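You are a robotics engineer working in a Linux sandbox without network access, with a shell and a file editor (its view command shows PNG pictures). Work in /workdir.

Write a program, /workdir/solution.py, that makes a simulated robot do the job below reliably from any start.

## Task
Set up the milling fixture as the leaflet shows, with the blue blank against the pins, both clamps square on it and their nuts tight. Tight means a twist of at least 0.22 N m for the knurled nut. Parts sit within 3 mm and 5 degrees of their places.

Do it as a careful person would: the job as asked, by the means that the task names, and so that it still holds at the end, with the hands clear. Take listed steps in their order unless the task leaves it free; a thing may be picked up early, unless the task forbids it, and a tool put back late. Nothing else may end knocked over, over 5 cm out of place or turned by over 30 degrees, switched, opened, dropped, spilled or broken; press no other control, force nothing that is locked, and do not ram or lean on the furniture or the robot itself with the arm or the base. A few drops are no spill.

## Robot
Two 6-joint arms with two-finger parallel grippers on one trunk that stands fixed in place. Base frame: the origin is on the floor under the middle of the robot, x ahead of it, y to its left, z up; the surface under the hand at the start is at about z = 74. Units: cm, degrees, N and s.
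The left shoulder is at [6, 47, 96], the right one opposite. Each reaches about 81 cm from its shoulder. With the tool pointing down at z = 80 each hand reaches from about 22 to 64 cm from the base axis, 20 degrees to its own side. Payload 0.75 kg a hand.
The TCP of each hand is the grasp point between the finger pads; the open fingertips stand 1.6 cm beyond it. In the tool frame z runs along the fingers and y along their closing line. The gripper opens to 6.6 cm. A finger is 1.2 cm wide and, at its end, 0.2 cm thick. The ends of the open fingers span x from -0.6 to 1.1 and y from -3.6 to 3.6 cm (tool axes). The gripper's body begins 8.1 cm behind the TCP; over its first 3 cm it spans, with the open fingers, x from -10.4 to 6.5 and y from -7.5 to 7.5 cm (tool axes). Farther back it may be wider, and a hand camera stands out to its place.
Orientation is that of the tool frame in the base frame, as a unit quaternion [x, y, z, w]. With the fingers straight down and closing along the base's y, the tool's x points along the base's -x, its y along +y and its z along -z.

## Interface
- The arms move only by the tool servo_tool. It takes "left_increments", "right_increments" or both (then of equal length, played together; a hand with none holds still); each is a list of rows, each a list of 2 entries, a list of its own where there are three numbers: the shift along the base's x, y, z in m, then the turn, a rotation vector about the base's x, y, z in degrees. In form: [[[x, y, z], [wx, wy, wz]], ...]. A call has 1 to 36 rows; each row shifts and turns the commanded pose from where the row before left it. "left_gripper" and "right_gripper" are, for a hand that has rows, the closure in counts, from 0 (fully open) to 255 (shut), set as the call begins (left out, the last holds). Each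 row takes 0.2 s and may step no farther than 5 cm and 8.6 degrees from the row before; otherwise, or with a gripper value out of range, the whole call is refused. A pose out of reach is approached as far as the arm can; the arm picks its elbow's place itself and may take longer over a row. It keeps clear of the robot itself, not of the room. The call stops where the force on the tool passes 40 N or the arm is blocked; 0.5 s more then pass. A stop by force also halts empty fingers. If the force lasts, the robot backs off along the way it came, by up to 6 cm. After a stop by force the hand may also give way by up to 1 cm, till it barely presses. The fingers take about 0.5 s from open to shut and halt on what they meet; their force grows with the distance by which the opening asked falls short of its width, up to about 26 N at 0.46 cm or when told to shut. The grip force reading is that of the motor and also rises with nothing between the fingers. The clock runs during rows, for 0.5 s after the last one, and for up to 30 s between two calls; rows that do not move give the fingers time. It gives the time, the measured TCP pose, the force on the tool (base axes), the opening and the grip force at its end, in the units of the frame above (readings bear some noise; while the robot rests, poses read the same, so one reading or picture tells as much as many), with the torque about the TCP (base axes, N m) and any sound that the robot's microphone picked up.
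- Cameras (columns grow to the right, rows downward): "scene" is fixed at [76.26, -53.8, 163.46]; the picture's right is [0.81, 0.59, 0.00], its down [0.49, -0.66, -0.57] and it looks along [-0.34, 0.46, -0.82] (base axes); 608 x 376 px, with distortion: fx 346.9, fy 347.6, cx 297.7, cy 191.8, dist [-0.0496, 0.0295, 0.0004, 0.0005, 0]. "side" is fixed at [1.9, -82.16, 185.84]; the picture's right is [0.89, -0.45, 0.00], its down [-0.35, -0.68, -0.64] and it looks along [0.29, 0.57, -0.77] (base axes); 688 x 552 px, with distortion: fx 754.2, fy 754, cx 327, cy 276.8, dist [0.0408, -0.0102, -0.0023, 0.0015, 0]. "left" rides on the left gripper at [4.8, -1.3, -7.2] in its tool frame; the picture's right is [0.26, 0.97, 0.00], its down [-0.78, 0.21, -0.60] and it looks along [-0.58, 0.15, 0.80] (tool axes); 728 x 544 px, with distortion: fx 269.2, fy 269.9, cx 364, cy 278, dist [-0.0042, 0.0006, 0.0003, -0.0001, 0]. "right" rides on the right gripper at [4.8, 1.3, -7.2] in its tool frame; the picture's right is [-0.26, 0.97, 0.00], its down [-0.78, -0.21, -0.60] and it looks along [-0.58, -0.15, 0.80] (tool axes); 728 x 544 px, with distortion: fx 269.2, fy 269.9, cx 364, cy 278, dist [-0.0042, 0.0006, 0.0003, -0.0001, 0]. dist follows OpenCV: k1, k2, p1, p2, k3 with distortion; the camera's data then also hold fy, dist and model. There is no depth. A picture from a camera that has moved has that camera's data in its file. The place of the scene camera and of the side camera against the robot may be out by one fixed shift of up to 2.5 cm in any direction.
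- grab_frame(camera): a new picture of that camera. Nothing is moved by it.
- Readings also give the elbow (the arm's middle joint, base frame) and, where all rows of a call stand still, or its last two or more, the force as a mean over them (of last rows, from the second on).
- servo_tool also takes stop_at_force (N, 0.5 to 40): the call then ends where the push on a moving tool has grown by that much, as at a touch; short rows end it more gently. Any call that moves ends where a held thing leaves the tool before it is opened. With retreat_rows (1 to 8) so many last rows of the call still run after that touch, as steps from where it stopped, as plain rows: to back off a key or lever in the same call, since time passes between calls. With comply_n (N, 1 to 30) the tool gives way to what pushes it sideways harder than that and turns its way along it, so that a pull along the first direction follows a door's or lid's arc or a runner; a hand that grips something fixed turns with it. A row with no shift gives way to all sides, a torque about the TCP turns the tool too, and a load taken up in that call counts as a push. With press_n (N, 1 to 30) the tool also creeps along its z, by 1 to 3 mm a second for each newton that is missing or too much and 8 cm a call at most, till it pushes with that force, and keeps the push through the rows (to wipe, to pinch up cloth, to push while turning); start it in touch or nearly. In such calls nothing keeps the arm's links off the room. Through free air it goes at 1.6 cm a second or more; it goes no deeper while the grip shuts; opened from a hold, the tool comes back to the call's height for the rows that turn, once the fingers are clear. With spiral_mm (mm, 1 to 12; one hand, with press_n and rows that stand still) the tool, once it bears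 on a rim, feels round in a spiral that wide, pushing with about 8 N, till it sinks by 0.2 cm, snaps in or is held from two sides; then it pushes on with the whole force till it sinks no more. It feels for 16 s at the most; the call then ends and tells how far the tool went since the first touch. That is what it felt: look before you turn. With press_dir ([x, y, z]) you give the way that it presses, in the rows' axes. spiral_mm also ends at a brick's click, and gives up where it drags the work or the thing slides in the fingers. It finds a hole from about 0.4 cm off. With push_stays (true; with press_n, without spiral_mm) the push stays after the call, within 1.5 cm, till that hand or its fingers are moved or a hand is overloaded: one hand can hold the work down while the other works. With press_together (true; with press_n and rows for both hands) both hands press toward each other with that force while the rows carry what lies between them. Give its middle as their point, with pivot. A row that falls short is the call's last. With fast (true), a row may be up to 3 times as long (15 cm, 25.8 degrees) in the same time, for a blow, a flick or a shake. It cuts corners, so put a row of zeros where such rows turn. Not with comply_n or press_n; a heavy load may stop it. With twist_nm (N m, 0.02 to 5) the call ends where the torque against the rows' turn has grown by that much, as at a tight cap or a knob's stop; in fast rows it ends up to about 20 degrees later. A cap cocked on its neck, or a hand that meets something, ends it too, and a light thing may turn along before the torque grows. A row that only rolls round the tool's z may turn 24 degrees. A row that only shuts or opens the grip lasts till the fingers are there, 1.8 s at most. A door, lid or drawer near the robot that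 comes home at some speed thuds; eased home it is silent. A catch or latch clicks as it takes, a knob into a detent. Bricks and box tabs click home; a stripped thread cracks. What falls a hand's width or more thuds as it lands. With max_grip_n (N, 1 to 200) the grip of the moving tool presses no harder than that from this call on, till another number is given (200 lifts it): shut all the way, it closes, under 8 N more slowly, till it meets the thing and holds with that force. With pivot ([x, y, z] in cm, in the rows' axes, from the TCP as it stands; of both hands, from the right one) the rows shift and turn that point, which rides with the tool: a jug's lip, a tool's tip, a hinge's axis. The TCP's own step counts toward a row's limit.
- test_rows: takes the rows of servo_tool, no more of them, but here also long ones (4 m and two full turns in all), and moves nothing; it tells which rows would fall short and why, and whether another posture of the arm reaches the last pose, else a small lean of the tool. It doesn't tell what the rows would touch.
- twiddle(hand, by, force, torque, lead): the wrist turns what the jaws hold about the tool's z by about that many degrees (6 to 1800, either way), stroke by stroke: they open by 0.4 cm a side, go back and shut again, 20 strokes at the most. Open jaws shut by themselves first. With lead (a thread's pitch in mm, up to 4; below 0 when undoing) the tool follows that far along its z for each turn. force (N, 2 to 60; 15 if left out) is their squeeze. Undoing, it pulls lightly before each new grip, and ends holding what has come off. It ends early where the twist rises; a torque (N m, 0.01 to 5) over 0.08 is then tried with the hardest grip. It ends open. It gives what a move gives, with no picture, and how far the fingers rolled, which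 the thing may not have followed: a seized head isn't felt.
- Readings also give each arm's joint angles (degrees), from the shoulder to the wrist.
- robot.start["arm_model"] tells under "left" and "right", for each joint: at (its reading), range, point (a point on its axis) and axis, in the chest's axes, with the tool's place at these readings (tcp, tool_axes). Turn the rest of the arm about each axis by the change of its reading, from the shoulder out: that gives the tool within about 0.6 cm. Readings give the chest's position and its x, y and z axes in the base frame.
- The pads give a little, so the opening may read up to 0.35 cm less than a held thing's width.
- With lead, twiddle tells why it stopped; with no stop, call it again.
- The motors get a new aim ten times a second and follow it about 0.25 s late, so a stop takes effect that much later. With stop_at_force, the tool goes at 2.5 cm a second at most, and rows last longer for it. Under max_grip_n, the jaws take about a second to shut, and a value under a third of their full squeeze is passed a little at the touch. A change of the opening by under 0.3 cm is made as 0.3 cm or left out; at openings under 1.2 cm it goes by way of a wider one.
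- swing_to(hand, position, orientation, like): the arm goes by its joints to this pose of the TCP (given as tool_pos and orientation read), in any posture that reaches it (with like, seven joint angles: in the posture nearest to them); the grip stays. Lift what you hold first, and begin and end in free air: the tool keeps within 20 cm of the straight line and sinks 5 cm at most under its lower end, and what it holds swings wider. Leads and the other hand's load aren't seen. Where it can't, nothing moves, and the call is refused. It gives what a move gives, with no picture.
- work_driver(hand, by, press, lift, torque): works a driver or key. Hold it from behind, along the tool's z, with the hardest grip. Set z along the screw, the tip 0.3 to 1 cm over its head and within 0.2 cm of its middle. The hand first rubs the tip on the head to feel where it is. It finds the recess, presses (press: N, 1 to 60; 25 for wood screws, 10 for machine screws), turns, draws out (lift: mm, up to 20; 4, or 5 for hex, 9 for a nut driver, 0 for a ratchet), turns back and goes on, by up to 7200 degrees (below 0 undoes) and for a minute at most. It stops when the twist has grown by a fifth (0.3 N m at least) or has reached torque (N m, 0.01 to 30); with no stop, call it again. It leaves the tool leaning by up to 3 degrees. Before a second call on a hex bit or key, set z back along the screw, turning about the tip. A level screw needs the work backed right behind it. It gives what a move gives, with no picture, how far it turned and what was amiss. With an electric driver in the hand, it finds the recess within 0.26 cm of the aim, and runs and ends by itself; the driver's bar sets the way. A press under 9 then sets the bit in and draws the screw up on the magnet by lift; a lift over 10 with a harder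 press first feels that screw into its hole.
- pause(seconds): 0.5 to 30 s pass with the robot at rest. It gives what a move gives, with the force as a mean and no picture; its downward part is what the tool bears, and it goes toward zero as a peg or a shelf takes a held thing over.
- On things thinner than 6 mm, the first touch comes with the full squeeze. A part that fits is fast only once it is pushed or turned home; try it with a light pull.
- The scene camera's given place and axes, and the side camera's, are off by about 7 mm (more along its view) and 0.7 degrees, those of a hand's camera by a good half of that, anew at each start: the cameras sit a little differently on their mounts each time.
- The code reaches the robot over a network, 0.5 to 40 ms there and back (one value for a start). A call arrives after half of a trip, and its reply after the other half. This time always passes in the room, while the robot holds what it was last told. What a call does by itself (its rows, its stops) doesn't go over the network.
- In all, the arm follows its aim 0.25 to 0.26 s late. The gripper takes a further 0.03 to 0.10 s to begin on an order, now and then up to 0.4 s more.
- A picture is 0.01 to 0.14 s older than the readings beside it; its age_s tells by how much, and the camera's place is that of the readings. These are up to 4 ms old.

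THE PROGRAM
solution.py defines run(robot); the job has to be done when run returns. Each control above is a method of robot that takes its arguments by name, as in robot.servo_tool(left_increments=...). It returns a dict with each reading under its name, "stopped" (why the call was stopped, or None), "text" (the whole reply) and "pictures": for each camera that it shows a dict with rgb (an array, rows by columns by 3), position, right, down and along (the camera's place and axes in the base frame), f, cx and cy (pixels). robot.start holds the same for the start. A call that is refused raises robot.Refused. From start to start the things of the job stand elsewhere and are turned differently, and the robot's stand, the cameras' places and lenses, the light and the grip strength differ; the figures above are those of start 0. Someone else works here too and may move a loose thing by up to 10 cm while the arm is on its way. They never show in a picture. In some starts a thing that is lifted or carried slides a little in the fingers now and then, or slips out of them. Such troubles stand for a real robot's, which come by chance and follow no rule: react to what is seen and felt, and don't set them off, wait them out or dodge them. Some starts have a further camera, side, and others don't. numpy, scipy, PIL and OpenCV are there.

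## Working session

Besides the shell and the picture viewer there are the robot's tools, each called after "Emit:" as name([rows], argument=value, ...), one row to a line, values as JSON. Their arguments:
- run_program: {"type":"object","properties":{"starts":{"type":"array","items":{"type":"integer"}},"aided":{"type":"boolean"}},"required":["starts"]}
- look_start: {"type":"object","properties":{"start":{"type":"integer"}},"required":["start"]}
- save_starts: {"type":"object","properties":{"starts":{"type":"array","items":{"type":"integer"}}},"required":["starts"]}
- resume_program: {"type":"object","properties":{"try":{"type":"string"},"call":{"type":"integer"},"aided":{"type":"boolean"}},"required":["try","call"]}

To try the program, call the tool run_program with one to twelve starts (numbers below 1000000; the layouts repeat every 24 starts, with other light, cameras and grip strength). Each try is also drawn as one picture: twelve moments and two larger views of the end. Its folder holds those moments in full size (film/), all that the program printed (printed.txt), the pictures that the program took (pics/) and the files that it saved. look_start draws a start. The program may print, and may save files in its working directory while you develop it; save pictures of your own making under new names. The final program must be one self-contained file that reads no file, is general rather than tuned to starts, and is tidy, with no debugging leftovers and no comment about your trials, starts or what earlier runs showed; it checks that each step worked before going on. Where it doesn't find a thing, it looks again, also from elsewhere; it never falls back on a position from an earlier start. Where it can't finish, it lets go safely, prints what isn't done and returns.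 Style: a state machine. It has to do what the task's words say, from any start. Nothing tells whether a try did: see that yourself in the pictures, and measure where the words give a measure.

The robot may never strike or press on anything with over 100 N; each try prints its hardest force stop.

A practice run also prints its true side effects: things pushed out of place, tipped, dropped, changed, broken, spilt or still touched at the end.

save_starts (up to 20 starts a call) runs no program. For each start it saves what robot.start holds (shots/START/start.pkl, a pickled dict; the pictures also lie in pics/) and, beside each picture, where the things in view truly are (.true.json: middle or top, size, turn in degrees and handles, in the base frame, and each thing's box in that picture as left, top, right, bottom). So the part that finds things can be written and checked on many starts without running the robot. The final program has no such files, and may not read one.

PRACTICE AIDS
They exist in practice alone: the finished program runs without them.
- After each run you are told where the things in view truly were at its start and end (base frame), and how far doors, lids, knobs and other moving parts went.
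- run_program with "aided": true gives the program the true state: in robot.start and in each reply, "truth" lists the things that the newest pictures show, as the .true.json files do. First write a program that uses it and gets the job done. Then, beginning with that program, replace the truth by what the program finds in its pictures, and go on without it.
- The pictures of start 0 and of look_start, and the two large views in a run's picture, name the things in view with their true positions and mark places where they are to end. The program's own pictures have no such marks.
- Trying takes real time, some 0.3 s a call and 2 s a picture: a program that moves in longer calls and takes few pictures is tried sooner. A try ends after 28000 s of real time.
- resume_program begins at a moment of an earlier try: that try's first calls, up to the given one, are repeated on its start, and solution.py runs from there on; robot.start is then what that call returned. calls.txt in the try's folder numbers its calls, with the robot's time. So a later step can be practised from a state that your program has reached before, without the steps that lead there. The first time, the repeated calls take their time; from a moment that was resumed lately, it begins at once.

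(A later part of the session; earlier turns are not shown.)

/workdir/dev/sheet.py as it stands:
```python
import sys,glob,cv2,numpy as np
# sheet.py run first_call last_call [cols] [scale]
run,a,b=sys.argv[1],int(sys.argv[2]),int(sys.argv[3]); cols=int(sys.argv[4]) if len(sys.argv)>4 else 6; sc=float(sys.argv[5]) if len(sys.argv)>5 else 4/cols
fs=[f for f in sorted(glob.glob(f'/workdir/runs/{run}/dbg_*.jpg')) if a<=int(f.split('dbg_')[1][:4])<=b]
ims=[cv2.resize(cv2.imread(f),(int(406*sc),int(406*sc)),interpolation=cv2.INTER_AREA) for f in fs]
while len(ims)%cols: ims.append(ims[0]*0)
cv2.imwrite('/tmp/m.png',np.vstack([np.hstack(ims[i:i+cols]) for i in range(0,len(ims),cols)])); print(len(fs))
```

```bash
cd /workdir; ls; wc -l src/*.py; cat src/42_find.py
```

```text
__pycache__
dev
pics
runs
shots
solution.py
src
start0
   109 src/00_head.py
   273 src/10_arm.py
   225 src/20_plate.py
   309 src/30_shapes.py
   112 src/40_world.py
   261 src/42_find.py
    57 src/45_scout.py
   260 src/50_plan.py
   202 src/55_handle.py
    80 src/57_screw.py
   367 src/60_job.py
  2255 total

# ---------------------------------------------------------------- finding things

WOOD, NOT_WOOD, STEEL, DARK, BRASS, BLUE = range(6)
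COLOURS = {"leaflet": NOT_WOOD, "stand": BLUE, "board": BLUE, "blank": BLUE, "clamp": DARK, "nut": STEEL,
           "washer": STEEL, "post": BRASS, "button": DARK, "pin": STEEL}
COUNTS = {"leaflet": 1, "stand": 1, "board": 1, "blank": 1, "clamp": 2, "nut": 2, "washer": 2, "post": 2,
          "button": 3, "pin": 3}
STAND_HOLES = box((-4.5, 0, 4.5), (-5, 0, 5), [2.2])
BOARD_SEATS = box((-3, 3), [0], [1.7])
TOPS = {"plate": (*PLATE_HALF, 0.0), "stand": (7, 7.5, 2.2)}
LEAFLET_FOOT = Shape().solid(box((0, 4), (-21, 21), (0, 1)))
PER_CM = 3
SEEN, FAINT = 0.36, 0.22  # the support at which an outline counts by itself, and with other signs of the thing


def ramp(values, low, high):
    return np.clip((values - low) / (high - low), 0, 1)


def wood_colour(views, bench):
    """The bench's colour as one camera sees it."""
    grid = level_grid([52, 0, bench], 22, 52, 0.5).reshape(-1, 3)
    return np.median(np.vstack([view.sample(view.rgb, grid[in_sight(view, grid, [])], 0) for view in views]), axis=0)


def colour_classes(view):
    """Per class of colour, how well each pixel fits it."""
    if view.colours is None:
        tone = np.log((cv2.GaussianBlur(view.rgb.astype(np.float32), (0, 0), 0.7) + 8) / np.float32(view.arm.wood + 8))
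        light, cold = tone.mean(axis=2), tone[..., 2] - tone[..., 0]
        blue, brass = ramp(cold, 0.35, 0.55), ramp(cold, -0.2, -0.4)
        dark = np.maximum(ramp(light, -0.35, -0.65) * ramp(cold, 0.04, 0.12), ramp(light, -0.9, -1.15))
        dark *= 1 - blue - brass
        steel = ramp(cold, 0.05, 0.14) * (1 - blue) * ramp(light, -0.75, -0.45)
        other = np.minimum(blue + brass + dark + steel, 1)
        view.colours = [np.uint8(255 * fit) for fit in (1 - other, other, steel, dark, brass, blue)]
    return view.colours


def uncovered(view, bodies):
    """A mask of the pixels that show neither the fingers nor the given bodies."""
    mask = np.full(view.rgb.shape[:2], 255, np.uint8)
    for shape, pose in [*view.fingers, *bodies]:
        points = carry(pose, np.vstack([shape.corners, shape.points]))
        points = points[unit(points - view.eye) @ view.pose[:3, 2] > 0.2]
        if len(points) > 2:
            cv2.fillConvexPoly(mask, cv2.convexHull(np.int32(view.project(points))), 0)
    return cv2.erode(mask, np.ones((5, 5), np.uint8))


def colour_at(views, masks, points, colour):
    """How well points fit a class of colour, over the pictures that show them; the nearer ones count more."""
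    total, weights = np.zeros((2,) + points.shape[:-1], np.float32)
    for view, mask in zip(views, masks):
        seen = sample(np.dstack([colour_classes(view)[colour], mask]), view.project(points), 0) / np.float32(255)
        weight = seen[..., 1] * (30 ** 2 / ((points - view.eye) ** 2).sum(axis=-1)) ** 2
        total += weight * seen[..., 0]
        weights += weight
    return total / (weights + 0.003), weights / (weights + 0.003)


def rests(kind):
    """The ways a thing lies on a level: its pose there, the height at which it shows best, its distinct turns."""
    shape = SHAPES[kind]
    if kind == "leaflet":
        return [(np.eye(4), 0.2, np.arange(-21, 22, 3) * DEG)]
    period = {"stand": 180, "board": 180, "blank": 180, "clamp": 360}.get(kind, 0)
    turns = np.arange(0, period + 1e-6, 6 if period == 180 else 12)[:-1 if period else None] * DEG
    height = {**HEIGHTS, "board": 0.8, "stand": 2.2, "clamp": 0.8}[kind]
    ways = [(frame(-shape.middle * [1, 1, 0]), height, turns)]
    if kind in PEGS:
        lying = frame([0, 0, HEAD_RADIUS], rot_y(np.pi / 2)) @ frame(-shape.middle)
        ways.append((lying, 1.0, np.arange(0, 360, 15) * DEG))
    return ways


def stencil(shape, pose, height):
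    """Weights that add up to one within a shape's section, and to minus one in a band round it."""
    half = (np.ceil((np.abs(carry(pose, shape.corners)[:, :2]).max() + 2) * PER_CM) + 0.5) / PER_CM
    grid = level_grid([0.5 / PER_CM, 0.5 / PER_CM, height - 0.1], half - 1e-6, half - 1e-6, PER_CM)
    local = carry(inverse(pose), grid)
    gap = shape.distance(local)
    inside, band = gap < -0.05, (gap > 0.3) & (gap < 1.0 + 0.02 * shape.radius)
    if shape is LEAFLET_FOOT:
        band &= local[..., 0] < 2
    return np.float32(inside / inside.sum()), np.float32(band / band.sum())


def best_views(views, thing, bodies, count=4):
    """The pictures that show most of a thing from nearest."""
    spots = carry(thing.pose, thing.shape.points[::len(thing.shape.points) // 8])
    worth = [in_sight(view, spots, bodies).mean() / np.linalg.norm(view.eye - thing.middle) for view in views]
    return [views[i] for i in np.argsort(worth)[::-1][:count] if worth[i] > 0]


def is_upright(pose):
    return pose[2, 2] > 0.9


def fit_resting(thing, views, bodies, shift, turn, rise=0.3):
    """Fit a thing that rests on a level, within so much of where it is thought to be; gives the support."""
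    if is_upright(thing.pose) and thing.kind in (*PEGS, "washer", "nut"):
        turn = 0.0
    coarse, fine = level_freedoms(shift, turn, rise), level_freedoms(0.4, min(turn, 0.1), rise)
    thing.pose, support = fit_shape(thing.shape, thing.pose, views, coarse, fine, bodies)
    return support


def fit_placed(part, place, views, bodies):
    """Fit a part where it was put; one in a hole or on a stud can only ride up. Gives the support."""
    if not place.release:
        part.pose = place.pose
        return fit_resting(part, views, bodies, 0.7, 0.8 / part.shape.radius, 0)
    coarse, fine = level_freedoms(0, 0, 0.6), level_freedoms(0.03, 0, 0.2)
    part.pose, support = fit_shape(part.shape, shifted(place.pose, 0.4 * UP), views, coarse, fine, bodies)
    return support


def fit_cocked(part, place, views, bodies):
    """Fit a part that may stand askew in its hole's mouth or hang on its stud's end; gives the support."""
    mouth = place.pose[:3, 3] + place.entry * UP
    poses = [frame(mouth, rot(tilt)) @ frame(-0.3 * UP) for tilt in box(*[np.arange(-30, 31, 6) * DEG] * 2, [0])]
    start = max(poses, key=lambda pose: support_of(traces_of(part.shape, pose, views, bodies)))
    part.pose, support = refine(part.shape, start, views, np.diag([0.05, 0.05, 0.1, 0.1, 0.1, 0])[:5], bodies)
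    return support


def find_placed(world, part, place, views):
    """Whether a part is where it was put, straight or askew; a faint outline will do where it covers a hole."""
    if any(place.hole in measure_holes(view, world.plate, view.pose)[0] for view in views):
        return False
    bodies, askew = world.bodies(part), Thing(part.kind, place.pose)
    support = fit_placed(part, place, views, bodies)
    if support > SEEN or len(views) == 1:
        return support > SEEN
    other = fit_cocked(askew, place, views, bodies) if place.release else 0.0
    part.pose = askew.pose if other > support else part.pose
    return max(support, other) > (FAINT if place.hole >= 0 else SEEN)


def fit_held(shape, pose, view, bodies):
    """Fit a part between the fingers; the farther it would have slid or turned, the clearer that has to show."""
    axes, pinch = np.kron(np.eye(2), view.tool[:3, :3].T), carry(view.tool, FINGERTIP)
    sliding = axes[[0, 2, 4]] * np.array([0.4, 0.4, 9 * DEG])[:, None]
    seating = axes * np.array([0.3, 0.06, 0.3, 1 * DEG, 5 * DEG, 1 * DEG])[:, None]

    def fit(start, span, doubt):
        found, support = fit_shape(shape, start, [view], span * sliding, seating, bodies, pinch)
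        return support - doubt - (shape.distance(carry(inverse(found), pinch)) > 0.5), found, support

    fits = [fit(pose, 0.3, 0.0), fit(pose, 1, 0.04)]
    if max(support for *_, support in fits) < 0.38:
        for turn in np.arange(-80, 81, 20) * DEG:
            start = search(shape, moved(pose, turn * axes[4], pinch), [view], sliding * [[4], [4], [1]], bodies, pinch)
            fits.append(fit(start, 1, 0.15 if turn else 0.1))
    return max(fits, key=lambda fit: fit[0])[1:]


def guesses_on_bench(world, views, masks, kind, centre, half):
    """Poses on the bench at which the colours suggest a thing, each with a score."""
    shape, guesses = LEAFLET_FOOT if kind == "leaflet" else SHAPES[kind], []
    for rest, height, turns in rests(kind):
        grid = level_grid([*centre[:2], world.bench + height], *half, PER_CM)
        fit, known = colour_at(views, masks, grid, COLOURS[kind])
        scores = []
        for turn in turns:
            inside, band = stencil(shape, frame(rotation=rot_z(turn)) @ rest, height)
            within, seen, beside = (cv2.filter2D(image, -1, weights, borderType=cv2.BORDER_CONSTANT)
                                    for image, weights in ((fit, inside), (known, inside), (fit, band)))
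            scores.append(within / np.maximum(seen, 0.6) - beside)
        best = np.max(scores, axis=0)
        peaks = (best == cv2.dilate(best, np.ones((7, 7)))) & (best > 0.25)
        peaks = zip(best[peaks], turns[np.argmax(scores, axis=0)[peaks]], grid[peaks] - height * UP)
        peaks = sorted([peak for peak in peaks if world.margin(peak[2]) > 0.3], key=lambda peak: -peak[0])
        for score, turn, spot in peaks[:3 + 2 * COUNTS[kind]]:
            ends = (0, np.pi) if kind == "clamp" or not is_upright(rest) else (0,)
            guesses += [(score, frame(spot, rot_z(turn + end)) @ rest) for end in ends]
    return guesses


def guesses_in_seats(world, views, kind):
    """The holes and seats at which the colours suggest a thing, each with a score."""
    if kind in PEGS:
        seats = [carry(stand.pose, STAND_HOLES) for stand in world.of_kind("stand")]
        seats = np.vstack([*seats, carry(world.plate, np.delete(HOLES, STUD_HOLES, axis=0))]) - SHANK * UP
    elif kind == "washer":
        seats = [carry(board.pose, BOARD_SEATS) for board in world.of_kind("board")]
        seats = np.vstack([*seats, carry(world.plate, HOLES[list(STUD_HOLES)] + WASHER_SEAT * UP)])
    elif kind == "nut":
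        seats = np.vstack([carry(world.plate, HOLES[list(STUD_HOLES)] + (NUT_SEAT + ride) * UP) for ride in (0.1, 0.7)])
    else:
        return []
    tops = seats[:, None] + circle(0.4 if kind in PEGS else 0.8, HEIGHTS[kind], 6)
    fit = colour_at(views, [uncovered(view, []) for view in views], tops, COLOURS[kind])[0].mean(axis=1)
    return [(0.7 * score, frame(seat)) for score, seat in zip(fit, seats) if score > 0.6]


def confirmed(world, views, kind, guesses):
    """The things that the edges bear out, the surest first; a guess is a merit, a pose and how far off it may be."""
    bodies, rated, found = world.bodies(), [], []
    for merit, pose, shift in guesses:
        thing = Thing(kind, pose)
        if not world.occupied(thing):
            nearest = best_views(views, thing, bodies)
            if kind == "leaflet":
                fit_resting(thing, nearest, bodies, 3.0, 0.06)
            support = fit_resting(thing, nearest, bodies, shift, min(0.2, 0.8 / thing.shape.radius))
            if support > 0.2 and support + merit > 0.66:
                rated.append((support + merit, thing))
    for _, thing in sorted(rated, key=lambda pair: -pair[0]):
        if not any(overlap(thing, other) for other in found):
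            found.append(thing)
    return found


def find(world, views, kind, centre, half):
    """Things of a kind in a region that the world does not know yet."""
    masks, shift = [uncovered(view, world.bodies()) for view in views], 0.5 if SHAPES[kind].radius < 3 else 0.9
    guesses = [(*guess, shift) for guess in guesses_on_bench(world, views, masks, kind, centre, half)]
    guesses += [(*guess, 0.15) for guess in guesses_in_seats(world, views, kind)]
    pale = 0.09 if COLOURS[kind] in (STEEL, NOT_WOOD) else 0.0
    return confirmed(world, views, kind, [(0.4 * score + pale, pose, shift) for score, pose, shift in guesses
                                          if np.all(np.abs(pose[:3, 3] - centre)[:2] < half)])


def blemishes(view, base, others):
    """Per pixel that should show the top of a thing, how clearly it differs from that top's usual colour."""
    *half, height = TOPS[base.kind]
    top = Shape().block(*[(0.3 - size, size - 0.3) for size in half], (height - 0.1, height))
    bare = (uncovered(view, others) > 0) & (uncovered(view, [(top, base.pose)]) == 0)
    tone = np.log(view.rgb.astype(np.float32) + 8)
    usual = np.median(tone[bare], axis=0) if bare.any() else 0
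    return np.float32(bare * ramp(np.abs(tone - usual).max(axis=2), 0.15, 0.35))


def find_on_top(world, views, kind, base):
    """Things of a kind that lie on the plate or the stand; colour tells little there, so all poses are tried."""
    shape, (rest, _, turns), (*half, height), guesses = SHAPES[kind], rests(kind)[-1], TOPS[base.kind], []
    odd = [blemishes(view, base, world.bodies(base)) for view in views]
    core = shape.middle + 0.8 * (shape.skin - shape.middle)
    freedoms = level_freedoms(1.4, turns[1] / 2 if len(turns) > 1 else 0)
    rings = carry(world.plate, HOLES[RINGS != "-"])
    for x, y, turn in itertools.product(*[np.arange(1.4 - size, size, 2.8) for size in half], turns):
        pose = search(shape, base.pose @ frame([x, y, height], rot_z(turn)) @ rest, views, freedoms)
        if kind != "washer" or np.linalg.norm(rings - pose[:3, 3], axis=1).min() > 0.5:
            share = np.mean([view.sample(image, carry(pose, core), 0) for view, image in zip(views, odd)])
            guesses.append((0.14 + 0.4 * share, pose, 0.3))
    guesses.sort(key=lambda guess: -guess[0] - support_of(traces_of(shape, guess[1], views, ())))
    return confirmed(world, views, kind, guesses[:30])


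def bench_outline(world, views):
    """The corners of the wood round the plate."""
    grid = level_grid([55, 0, world.bench], 40, 62, 1)
    wood, known = colour_at(views, [uncovered(view, []) for view in views], grid, WOOD)
    near_plate = np.all(np.abs(carry(inverse(world.plate), grid))[..., :2] < PLATE_HALF + 6, axis=-1)
    solid = cv2.morphologyEx(np.uint8((wood > 0.6) & (known > 0.5)), cv2.MORPH_OPEN, np.ones((3, 3)))
    labels = cv2.connectedComponents(solid, connectivity=4)[1]
    ours = np.isin(labels, labels[near_plate & (labels > 0)])
    return cv2.convexHull(np.float32(grid[ours][:, :2]))
```

```bash
cd /workdir; cat src/60_job.py
```

```text
# ---------------------------------------------------------------- the job

class State(enum.Enum):
    SURVEY = enum.auto()
    CHOOSE = enum.auto()
    SEARCH = enum.auto()
    DRAG = enum.auto()
    PICK = enum.auto()
    PLACE = enum.auto()
    THREAD = enum.auto()
    TIGHTEN = enum.auto()
    CHECK = enum.auto()
    INSPECT = enum.auto()
    RECOVER = enum.auto()
    FINISH = enum.auto()
    DONE = enum.auto()


class Job:
    """The state machine; each state is a method that gives the next state."""

    PATIENCE = 26

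    def __init__(self, robot):
        self.link = Link(robot)
        self.arms = list(self.link.arms.values())
        self.world = self.hand = self.part = self.plan = self.left_in = self.lost = None
        self.hands, self.steps, self.seated, self.tight, self.phantoms = {}, [], [], [], []
        self.rounds, self.troubles = collections.Counter(), collections.Counter()
        self.state = State.SURVEY

    def run(self):
        while self.state is not State.DONE:
            if self.state in (State.CHOOSE, State.RECOVER):
                self.rounds[len(self.seated)] += 1
                if self.rounds[len(self.seated)] > self.PATIENCE:
                    self.state = State.FINISH
            try:
                self.state = getattr(self, self.state.name.lower())()
            except (Trouble, np.linalg.LinAlgError) as trouble:
                print(f"{self.state.name.lower()}: {trouble}")
                self.troubles[self.part] += 1
                if self.state in (State.PICK, State.PLACE, State.CHECK) and isinstance(self.plan, Carry):
                    self.plan.arm.failed.append(self.plan.pick if self.state is State.PICK else self.plan.drop)
                self.state = State.DONE if self.state is State.FINISH else State.RECOVER

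    # ----- helpers

    @property
    def step(self):
        return self.steps[len(self.seated)]

    def loose(self, *kinds):
        return [part for part in self.world.of_kind(*kinds) if part not in self.seated]

    def goal_of(self, part):
        return next(place for kind, place in self.steps[len(self.seated):] if kind == part.kind)

    def use(self, arm):
        """Make one hand the working one, with the other out of its way."""
        for other in self.hands.values():
            if other.arm is not arm:
                other.park()
        self.hand = self.hands[arm]
        return self.hand

    def believed(self, found):
        """The things found, less those that were twice looked for in vain at the same place; doubtful ones last."""
        def doubts(thing):
            return sum(other.kind == thing.kind and overlap(thing, other) for other in self.phantoms)

        return sorted([thing for thing in found if doubts(thing) < 2], key=doubts)

    def take_stock(self, views, kinds):
        """Find anew the things of some kinds that are not yet in their places."""
        world = self.world
        world.things = [thing for thing in world.things if thing not in self.loose(*kinds)]
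        for kind, count in COUNTS.items():
            missing = count - len(world.of_kind(kind))
            if missing and kind in kinds:
                found = find(world, views, kind, np.array([55, 0, world.bench]), (33, 59))
                world.things += self.believed(found)[:missing]

    def views_of(self, spot):
        """Pictures of a spot from three sides."""
        hand, views = self.use(min(self.arms, key=lambda arm: np.linalg.norm(arm.shoulder - spot))), []
        for swivel in (0, 35, -35):
            heading = hand.arm.bearing(spot) + swivel * DEG
            tool = view_pose(hand.arm, spot, 24, heading, 5 * DEG, self.world.bench + 14)
            if tool is not None:
                hand.travel(tool, **hand.arm.opened(FULL_OPENING))
                views.append(hand.look(spot))
        return views

    def lose(self, part):
        self.lost = part
        self.world.things.remove(part)
        return State.SEARCH

    def look_again(self, part):
        """Fit a resting part in a close picture; gives how it has moved, or None where it is not there."""
        before, view = part.pose, self.hand.look(part.middle)
        faint = not is_upright(before) and before[2, 3] > self.world.bench + 2
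        support = fit_resting(part, [view], self.world.bodies(part), 0.9, min(0.25, 0.8 / part.shape.radius))
        if support > (0.17 if faint else 0.27):
            return part.pose @ inverse(before)
        self.phantoms.append(Thing(part.kind, before))
        return None

    # ----- states

    def survey(self):
        """Calibrate both arms on the plate and look over the bench."""
        survey, views = Survey(self.arms, BENCH), []
        for arm in self.arms:
            arm.swing(posted(arm, PARKED))
        for arm in self.arms:
            views += calibrate(arm, survey) + scan(arm, LOOKOUTS[1:])
        self.world = World(survey.plate)
        for arm in self.arms:
            arm.wood = wood_colour([arm.place(view) for view in views if view.arm is arm], self.world.bench)
        self.world.outline = bench_outline(self.world, views)
        self.hands = {arm: Hand(arm, self.world) for arm in self.arms}
        self.steps = leaflet_steps(survey.plate)
        self.take_stock(views, COUNTS)
        return State.CHOOSE

    def choose(self):
        """Pick the part for the leaflet's next step, or one that is in its way, and plan how to move it."""
        if len(self.seated) == len(self.steps):
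            return State.INSPECT
        kind, place = self.step
        room = [Thing(kind, shifted(place.pose, rise * UP)) for rise in (0, place.entry)]
        parts = [part for part in self.loose(*HEIGHTS) if any(overlap(part, taken) for taken in room)]
        for self.part in parts:
            if kind == self.part.kind == "nut" and on_axis(self.part, place):
                return State.TIGHTEN
            if kind == self.part.kind and sits(self.part, place):
                self.seated.append(self.part)
                return State.CHOOSE
        parts = parts or self.loose(kind)
        if not parts:
            return State.SEARCH
        parts.sort(key=lambda part: np.linalg.norm(part.middle - place.pose[:3, 3])
                   + 60 * (part.kind in PEGS and not is_upright(part.pose)) + 50 * (self.troubles[part] // 2))
        for self.part in parts:
            goal = self.goal_of(self.part)
            self.plan = plan_carry(self.world, self.arms, self.part, goal, direct=self.part.kind == kind)
            draggable = self.part.kind in PERIODS and self.part.pose[2, 3] < self.world.bench + 0.8
            if draggable and (self.plan is None or self.plan.cost > 14):
                self.plan = plan_drag(self.world, self.arms, self.part) or self.plan
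            if self.plan:
                return State.PICK if isinstance(self.plan, Carry) else State.DRAG
        print(f"choose: no hand can get at the {self.part.kind}")
        self.rounds[len(self.seated)] += 4
        self.phantoms.append(Thing(self.part.kind, self.part.pose))
        return self.lose(self.part)

    def search(self):
        """Look for a missing part: first near where it was lost, then all over the bench, then on the plate."""
        world, kind, views, lost, self.lost = self.world, self.step[0], [], self.lost, None
        if lost:
            kind, spot = lost.kind, np.r_[lost.middle[:2], world.bench]
            views = self.views_of(spot)
            found = self.believed(find(world, views, kind, spot, (15, 15))) if views else []
            if found:
                world.things.append(found[0])
                return State.CHOOSE
        swivel = (15, -15, 0)[self.rounds[len(self.seated)] % 3]
        for arm in self.arms:
            self.use(arm).travel(posted(arm, LOOKOUTS[0]))
            views += scan(arm, LOOKOUTS, swivel)
        self.take_stock(views, ("stand", "board", kind))
        if len(world.of_kind(kind)) < COUNTS[kind]:
            for top in world.of_kind(*TOPS):
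                world.things += self.believed(find_on_top(world, self.views_of(top.middle), kind, top))[:1]
                if len(world.of_kind(kind)) == COUNTS[kind]:
                    break
        if not self.loose(kind):
            self.take_stock(views, COUNTS)
        if not self.loose(kind):
            self.rounds[len(self.seated)] += 5
            self.phantoms.clear()
            raise Trouble(f"no {kind} is to be seen")
        return State.CHOOSE

    def drag(self):
        """Draw a part in with the shut fingertips on its top."""
        plan, part = self.plan, self.part
        hand, before = self.use(plan.arm), part.middle
        hand.travel(shifted(plan.start, HOVER * UP), **plan.arm.opened(0))
        change = self.look_again(part)
        if change is None:
            return self.lose(part)
        if np.linalg.norm(part.middle - before) > 0.8:
            return State.CHOOSE
        plan.arm.line(shifted(plan.start, carry(change, plan.start[:3, 3]) - plan.start[:3, 3]), 1.0, free=False)
        plan.arm.press(6, 1.2 * plan.stroke)
        hand.lift(HOVER)
        part.pose = change @ plan.result
        return self.lose(part)

    def pick(self):
        """Go over the part, see that it is still there, and take it."""
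        plan, part = self.plan, self.part
        hand, before = self.use(plan.arm), part.middle
        hand.travel(shifted(plan.pick, HOVER * UP), **plan.arm.opened(plan.opening))
        change = self.look_again(part)
        if change is None:
            return self.lose(part)
        tool = change @ plan.pick
        if np.linalg.norm(part.middle - before) > 0.8 or plan.arm.solve(tool, 3 * DEG) is None:
            return State.CHOOSE
        hand.take(part, tool, plan.hold.span)
        hand.lift(HOVER)
        return State.PLACE

    def place(self):
        """Bring the held part to its place, and let it go there."""
        hand, place, kind = self.hand, self.plan.place, self.part.kind
        self.left_in, final = place, place is self.step[1]
        aside = place.pose[:3, :3] @ [0.4, -0.6, 0] if final and kind == "blank" else np.zeros(3)
        over = shifted(place.pose, aside + (place.entry + (1.3 if place.entry else 2.3)) * UP)
        hand.travel(hand.tool_for(over, self.plan.drop))
        if place.entry:
            hand.enter(place)
        else:
            hand.align(shifted(over, -0.5 * UP))
        if kind == "nut" and final:
            return State.THREAD
        if not place.release:
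            hand.lay(shifted(place.pose, aside), final)
        self.part.pose = place.pose
        if aside.any():
            hand.push_home(place, self.plan.leaving)
        else:
            hand.let_go(self.plan.leaving)
        hand.lift(HOVER)
        return State.CHECK

    def thread(self):
        """Start the held nut on its thread."""
        hand, place, nut = self.hand, self.step[1], self.part
        arm, nut.pose = hand.arm, hand.held_pose
        hold = inverse(arm.pose) @ frame(nut.pose[:3, 3], rot_z(heading_of(arm.pose)))
        wrench = Wrench(self.world, arm, nut, place, hold)
        wrench.height = hand.above(place)
        try:
            wrench.turn(max(wrench.heading - 60 * DEG, wrench.headings.min(initial=wrench.heading - 10 * DEG)), 0.15)
        finally:
            hand.let_go(NUT_OPENING)
        hand.lift(HOVER)
        return State.CHECK

    def tighten(self):
        """Run the nut down its stud, stroke by stroke, and pull it up tight."""
        nut, place = self.part, self.step[1]
        ways = [(Wrench(self.world, arm, nut, place, hold.pose), hold.cost)
                for arm in self.arms for hold in holds_of("nut")]
        wrench = max(ways, key=lambda way: min(len(way[0].headings), 30) - 6 * way[1])[0]
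        if len(wrench.headings) < 5:
            raise Trouble("no hand can turn the nut")
        arm, hand, turned = wrench.arm, self.use(wrench.arm), 0.0
        wrench.height = nut.pose[2, 3] - place.pose[2, 3]
        hand.travel(shifted(wrench.tool(wrench.headings[0]), HOVER * UP), **arm.opened(NUT_OPENING))
        arm.line(wrench.tool(wrench.headings[0]), 1.0)
        try:
            while nut not in self.tight and turned < (3 if wrench.height > 0.62 else 10) * 2 * np.pi:
                low = wrench.height < 0.22
                first, last = wrench.middle(13 if low else 99)[[0, -1]]
                wrench.go_back(first)
                if fit_placed(nut, place, [hand.look(wrench.seat)], self.world.bodies(nut)) > SEEN:
                    wrench.height = nut.pose[2, 3] - place.pose[2, 3]
                wrench.grip(first, -0.3)
                free = wrench.turn(last, -0.2, twist_nm=0.15 if low else 0.25) and arm.torque < 0.27
                turned += first - last
                wrench.height = max(0.0, wrench.height - PITCH * (first - last) / (2 * np.pi))
                if not free and wrench.pull_up() > TIGHT:
                    self.tight.append(nut)
        finally:
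            nut.pose = shifted(place.pose, wrench.height * UP)
            hand.let_go(NUT_OPENING)
        hand.lift(HOVER)
        if nut not in self.tight and wrench.height > 0.62:
            print("tighten: the nut has not caught its thread")
            self.plan = plan_carry(self.world, self.arms, nut, place)
            return State.PICK if self.plan else State.CHOOSE
        self.left_in = place
        return State.CHECK

    def check(self):
        """See whether the part rests where it was put, if need be from more sides."""
        part, place = self.part, self.left_in
        final, spot = place is self.step[1], place.pose[:3, 3]
        if not final and not place.entry:
            return self.lose(part) if self.look_again(part) is None else State.CHOOSE
        riding = part.kind == "nut" and part not in self.tight
        seen = find_placed(self.world, part, place, [self.hand.look(spot)])
        if not seen or not (riding or sits(part, place)):
            seen = find_placed(self.world, part, place, self.views_of(spot))
        if not seen:
            print(f"check: the {part.kind} is not where it was put")
            return self.lose(part)
        if not riding:
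            if not sits(part, place):
                self.tight = [nut for nut in self.tight if nut is not part]
                raise Trouble(f"the {part.kind} does not sit in its place")
            part.pose = place.pose if place.release else part.pose
            self.seated += [part] if final else []
        return State.CHOOSE

    def inspect(self):
        """See that the blank and the clamps have kept their places while the nuts were tightened."""
        views = self.views_of(self.world.plate[:3, 3] + 2 * UP)
        for part, (kind, place) in zip(self.seated, self.steps):
            if kind in PERIODS:
                if fit_placed(part, place, views, self.world.bodies(part)) < SEEN or not sits(part, place, 1):
                    print(f"not done: a {kind} has not kept its place")
        return State.FINISH

    def recover(self):
        """After any trouble: get the hand clear, then go on with the part if it is still held, or look for it."""
        hand = self.hand
        if hand is None:
            return State.CHOOSE if self.steps else State.SURVEY
        part = hand.part
        hand.arm.get_in_step()
        if part and part.kind == "nut" and hand.has_entered(self.step[1], -0.08, 0.35):
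            self.left_in = self.step[1]
            hand.let_go(NUT_OPENING)
            hand.lift(HOVER)
            return State.CHECK
        if not hand.holds():
            if part:
                part.pose = hand.held_pose
                hand.let_go(max(hand.arm.width + 1, self.plan.leaving))
            hand.lift(HOVER)
            return self.lose(part) if part else State.CHOOSE
        hand.lift(HOVER)
        if self.troubles[part] % 4:
            hand.measure_grasp(hand.look(hand.held_pose[:3, 3]))
            part.pose = hand.held_pose
            direct = part.kind == self.step[0] and self.troubles[part] % 4 < 3
            held = hand.arm, Hold(hand.grasp, 0, span=hand.span)
            plan = plan_carry(self.world, self.arms, part, self.goal_of(part), held, direct)
            if plan:
                self.plan = plan
                return State.PLACE
        hand.set_down(central_spots(self.world, self.arms))
        return self.lose(part)

    def finish(self):
        """Put down what is held, take the hands away and tell what is not done."""
        if not self.steps:
            print("not done: the plate was not found, so no part is in its place")
        for kind, _ in self.steps[len(self.seated):]:
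            print(f"not done: a {kind} is not in its place")
        for hand in self.hands.values():
            if hand.part:
                hand.set_down(central_spots(self.world, self.arms))
            hand.park()
        return State.DONE


def run(robot):
    Job(robot).run()
```

```bash
cd /workdir; awk -F'[][ ]' '$2>=100 && $2<=135' runs/045_start77/log.txt | cut -c1-220; python3 dev/sheet.py 045_start77 106 123 4; cat dev/t52.py; cat dev/ld.py
```

```text
[103 152]  took [ 0.1 -0.7 -0.2] w 1.25
[106 158]  held 0.44 [ 0.5 -0.1 -0.4] [-0.   0.2 -0. ] trim [-0.2 -0.1 -0. ] w 1.25 
[108 160]  aligned [ 0.4  0.  -1. ] [-0.1  0.1  0. ] F [ 4.  -4.6 -1.2]
[109 161]  brought [ 0.5 -0.5  1.7] [-0.1 -0.2 -0. ] F [ 2.  -1.1  1.8]
[110 161]  held 0.47 [ 0.4 -0.1 -1.1] [-0.1 -6.8  0. ] trim [-0.4 -0.3  0. ] w 1.25 
[111 164]  brought [-0.2 -0.4  4.3] [-0.1 -0.1 -0. ] F [-7.8  6.2  3. ]
[112 176]  press [-1.1  0.6 -5. ] stopped in row 2 (left hand): it sank and bears again, or is
[114 177]  entered [-1.8  0.2  6.7] [0.2 1.  0. ] F [ 2.4 -2.8 -3.2]
[117 179]  see PLACED1 button 0.36 [-0.1 -0.1  1.2] 0.0
[123 188]  see PLACED3 button 0.16 [-0.  -0.2  0.7] 0.0
[123 188]  see PLACED3 button 0.21 [ 0.3 -0.2 10.8] -0.6
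[123 188] PRINT check: the button is not where it was put
[123 188] check -> SEARCH
7
from ld import *
import re
# triples of far views: support for buttons in all three button holes, seated or not
for run in sys.argv[1:]:
    F=frames(run); ns=sorted(F)
    L=open(f'/workdir/runs/{run}/log.txt').read().split('\n')
    ends=sorted({int(l[1:].split()[0]) for l in L if 'PLACED3 button' in l or 'PLACED3 pin' in l or 'on top plate' in l})[:4]
    sets=[[n for n in ns if n<=e][-3:] for e in ends]
    first=int(sorted(glob.glob(f'/workdir/runs/{run}/state_*.pkz'))[0].split('state_')[1][:4])
    sets=[ns[1:4],ns[3:6],ns[16:19]]+sets
    for s in sets:
        job=state_before(run,max(s[0],first)); W=job.world
        views=[view_at(job,F,n,W.plate[:3,3]) for n in s]
        out=[]
        for k in range(3):
            place=job.steps[k][1]; part=Thing('button',place.pose)
            bodies=[(t.shape,t.pose) for t in W.things if t.kind!='button']
            sup=fit_placed(part,place,views,bodies); z=(part.pose-place.pose)[2,3]
            holes=sum(BUTTON_HOLES[k] in measure_holes(v,W.plate,v.pose)[0] for v in views)
            out.append(f"{'SEAT' if k<len(job.seated) and s[0]>=first else 'none'} {sup:.2f} z{z*10:+.1f} holes {holes}")
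        print(run,s,' | '.join(out))
import sys,pickle,glob,json; sys.path.insert(0,'/workdir/dev')
import sol as S
from sol import *
np.set_printoptions(precision=2,suppress=True,linewidth=200)
def calls(run):
    f=open(f'/workdir/runs/{run}/calls.pkl','rb'); out=[]
    try:
        while True: out.append(pickle.load(f))
    except EOFError: return out
def getview(path):
    v=View.__new__(View); v.__dict__.update(pickle.load(open(path+'.pkl','rb'))); v.field=None
    if 'fingers' not in v.__dict__: v.fingers=fingers_at(v.tool,v.opening)
    return v
def joint_log(run,side,first=None):
    C=calls(run)
    class R: start=C[0][3] if first is None else first; Refused=KeyError
    l=Link(R()); a=l.arms[side]; rows=[]
    for name,n,kw,r in C[1:]:
        if name=='swing_to' and kw['hand']==side: a.aim=from_quaternion(kw['position'],kw['orientation'])
        for s,w in kw.get(side+'_increments',[]): a.aim=twisted(a.aim,np.r_[np.array(s)*100,np.array(w)*DEG])
        if 'time' in r:
            l.reading=r; a.update()
            if side+'_increments' in kw: rows.append((n,len(kw[side+'_increments']),joints_at(a.shoulder,a.aim)/DEG,a.q/DEG,a.force))
    return rows

def draw(view,shape,pose,bodies=(),half=60,scale=3.4,centre=None,col=(0,255,0)):
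    c=view.project(carry(pose,shape.middle)) if centre is None else np.array(centre,float)
    M=np.array([[scale,0,(half-c[0])*scale],[0,scale,(half-c[1])*scale]]); n=int(2*half*scale)
    im=cv2.warpAffine(view.rgb,M,(n,n),flags=cv2.INTER_CUBIC)
    t=Trace(view,shape,pose,bodies)
    for p in t.pixels@M[:,:2].T+M[:,2]: cv2.circle(im,(int(p[0]*16),int(p[1]*16)),18,col,-1,cv2.LINE_AA,4)
    return im
def sheet(ims,cols,out='/tmp/m.png'):
    ims=list(ims); H=max(i.shape[0] for i in ims);W=max(i.shape[1] for i in ims)
    ims=[cv2.copyMakeBorder(i,0,H-i.shape[0],0,W-i.shape[1],0) for i in ims]
    while len(ims)%cols: ims.append(ims[0]*0)
    cv2.imwrite(out,np.vstack([np.hstack(ims[i:i+cols]) for i in range(0,len(ims),cols)])[...,::-1])
def label(im,t):
    cv2.putText(im,t,(4,16),0,.5,(0,0,0),3); cv2.putText(im,t,(4,16),0,.5,(255,255,0),1); return im
def picture(run,n,side): 
    return cv2.imread(f'/workdir/runs/{run}/pics/{n:03d}_{side}.png')[...,::-1].copy()
def surveyed(run):
    link,survey,views=S.load(open(sorted(glob.glob(f'/workdir/runs/{run}/state_*.pkz'))[0],'rb').read())
    for side in ('left','right'):
        fs=sorted(glob.glob(f'/workdir/runs/{run}/pics/*_{side}.png'))[1:]
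        for v,f in zip([v for v in views if v.arm.side==side],fs): v.rgb=cv2.imread(f)[...,::-1].copy(); v.field=None
    return link,survey,views

def frames(run):
    """call number -> (picture dict with rgb, reading before it)"""
    C=calls(run); fs=sorted(f for f in glob.glob(f'/workdir/runs/{run}/pics/*.png') if not f.split('/')[-1].startswith('000')); fs.sort(key=lambda f:int(f.split('/')[-1].split('_')[0])); out={}; k=len(fs)-sum(c[0]=='grab_frame' for c in C); reading=C[0][3]
    for name,n,kw,r in C[1:]:
        if 'left_tool_pos' in r: reading=r
        if name=='grab_frame': out[n]=(fs[k],r['pictures'][kw['camera']],kw['camera'],reading); k+=1
    return out
def state_before(run,n):
    f=[f for f in sorted(glob.glob(f'/workdir/runs/{run}/state_*.pkz')) if int(f.split('state_')[1][:4])<=n][-1]
    return S.load(open(f,'rb').read())
def view_at(job,F,n,target=None):
    f,p,side,reading=F[n]; arm=job.link.arms[side]; job.link.reading=reading; arm.update(); arm.trim=np.zeros(3)
    job.link.picture=lambda c:dict(p,rgb=cv2.imread(f)[...,::-1].copy()); sl=time.sleep; time.sleep=lambda t:0
    v=job.hands[arm].look(arm.pose[:3,3] if target is None else target); time.sleep=sl; v.n=n; return v
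def wmap(W,arms=(),extra=(),sc=5,text=''):
    im=np.full((75*sc,130*sc,3),255,np.uint8)
    P=lambda p:np.int32(np.c_[(65-p[:,1])*sc,(85-p[:,0])*sc])
    cv2.polylines(im,[P(W.outline.reshape(-1,2))],True,(150,120,60))
    col=dict(button=(0,0,0),pin=(0,160,160),post=(200,150,0),blank=(0,0,255),clamp=(60,60,60),nut=(0,150,0),washer=(200,0,200))
    for t in W.things:
        c=carry(t.pose,t.shape.corners); h=cv2.convexHull(P(c))
        if t.kind in col: cv2.fillConvexPoly(im,h,col[t.kind])
        else: cv2.polylines(im,[h],True,(100,100,100))
        if t.kind in PEGS and not is_upright(t.pose) or t.kind=='clamp': cv2.line(im,*map(tuple,P(carry(t.pose,[[0,0,1.8],[0,0,7]] if t.kind in PEGS else [[0,0,0],[-5,0,0]])).tolist()),(255,0,0))
    for sh,p in extra: cv2.polylines(im,[cv2.convexHull(P(carry(p,sh.corners)))],True,(255,0,0))
    for a in arms:
        for r in (59,70): cv2.circle(im,tuple(P(a.shoulder[None])[0].tolist()),r*sc,(200,200,200))
    return label(im,text)
def dataset(kinds,pat='*'):
    out=[]
    for f in sorted(glob.glob(f'/tmp/ds_{pat}.pkl')):
        for d in pickle.load(open(f,'rb')):
            if d['kind'] in kinds and d['views']:
                vs=[]
                for x in d['views']:
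                    v=View.__new__(View); v.__dict__.update(x); v.field=v.colours=None; v.fingers=fingers_at(v.tool,v.opening); vs.append(v)
                d['views']=vs; d['B']=[(SHAPES[k],p) for k,p in d['bodies']]; out.append(d)
    return out
```

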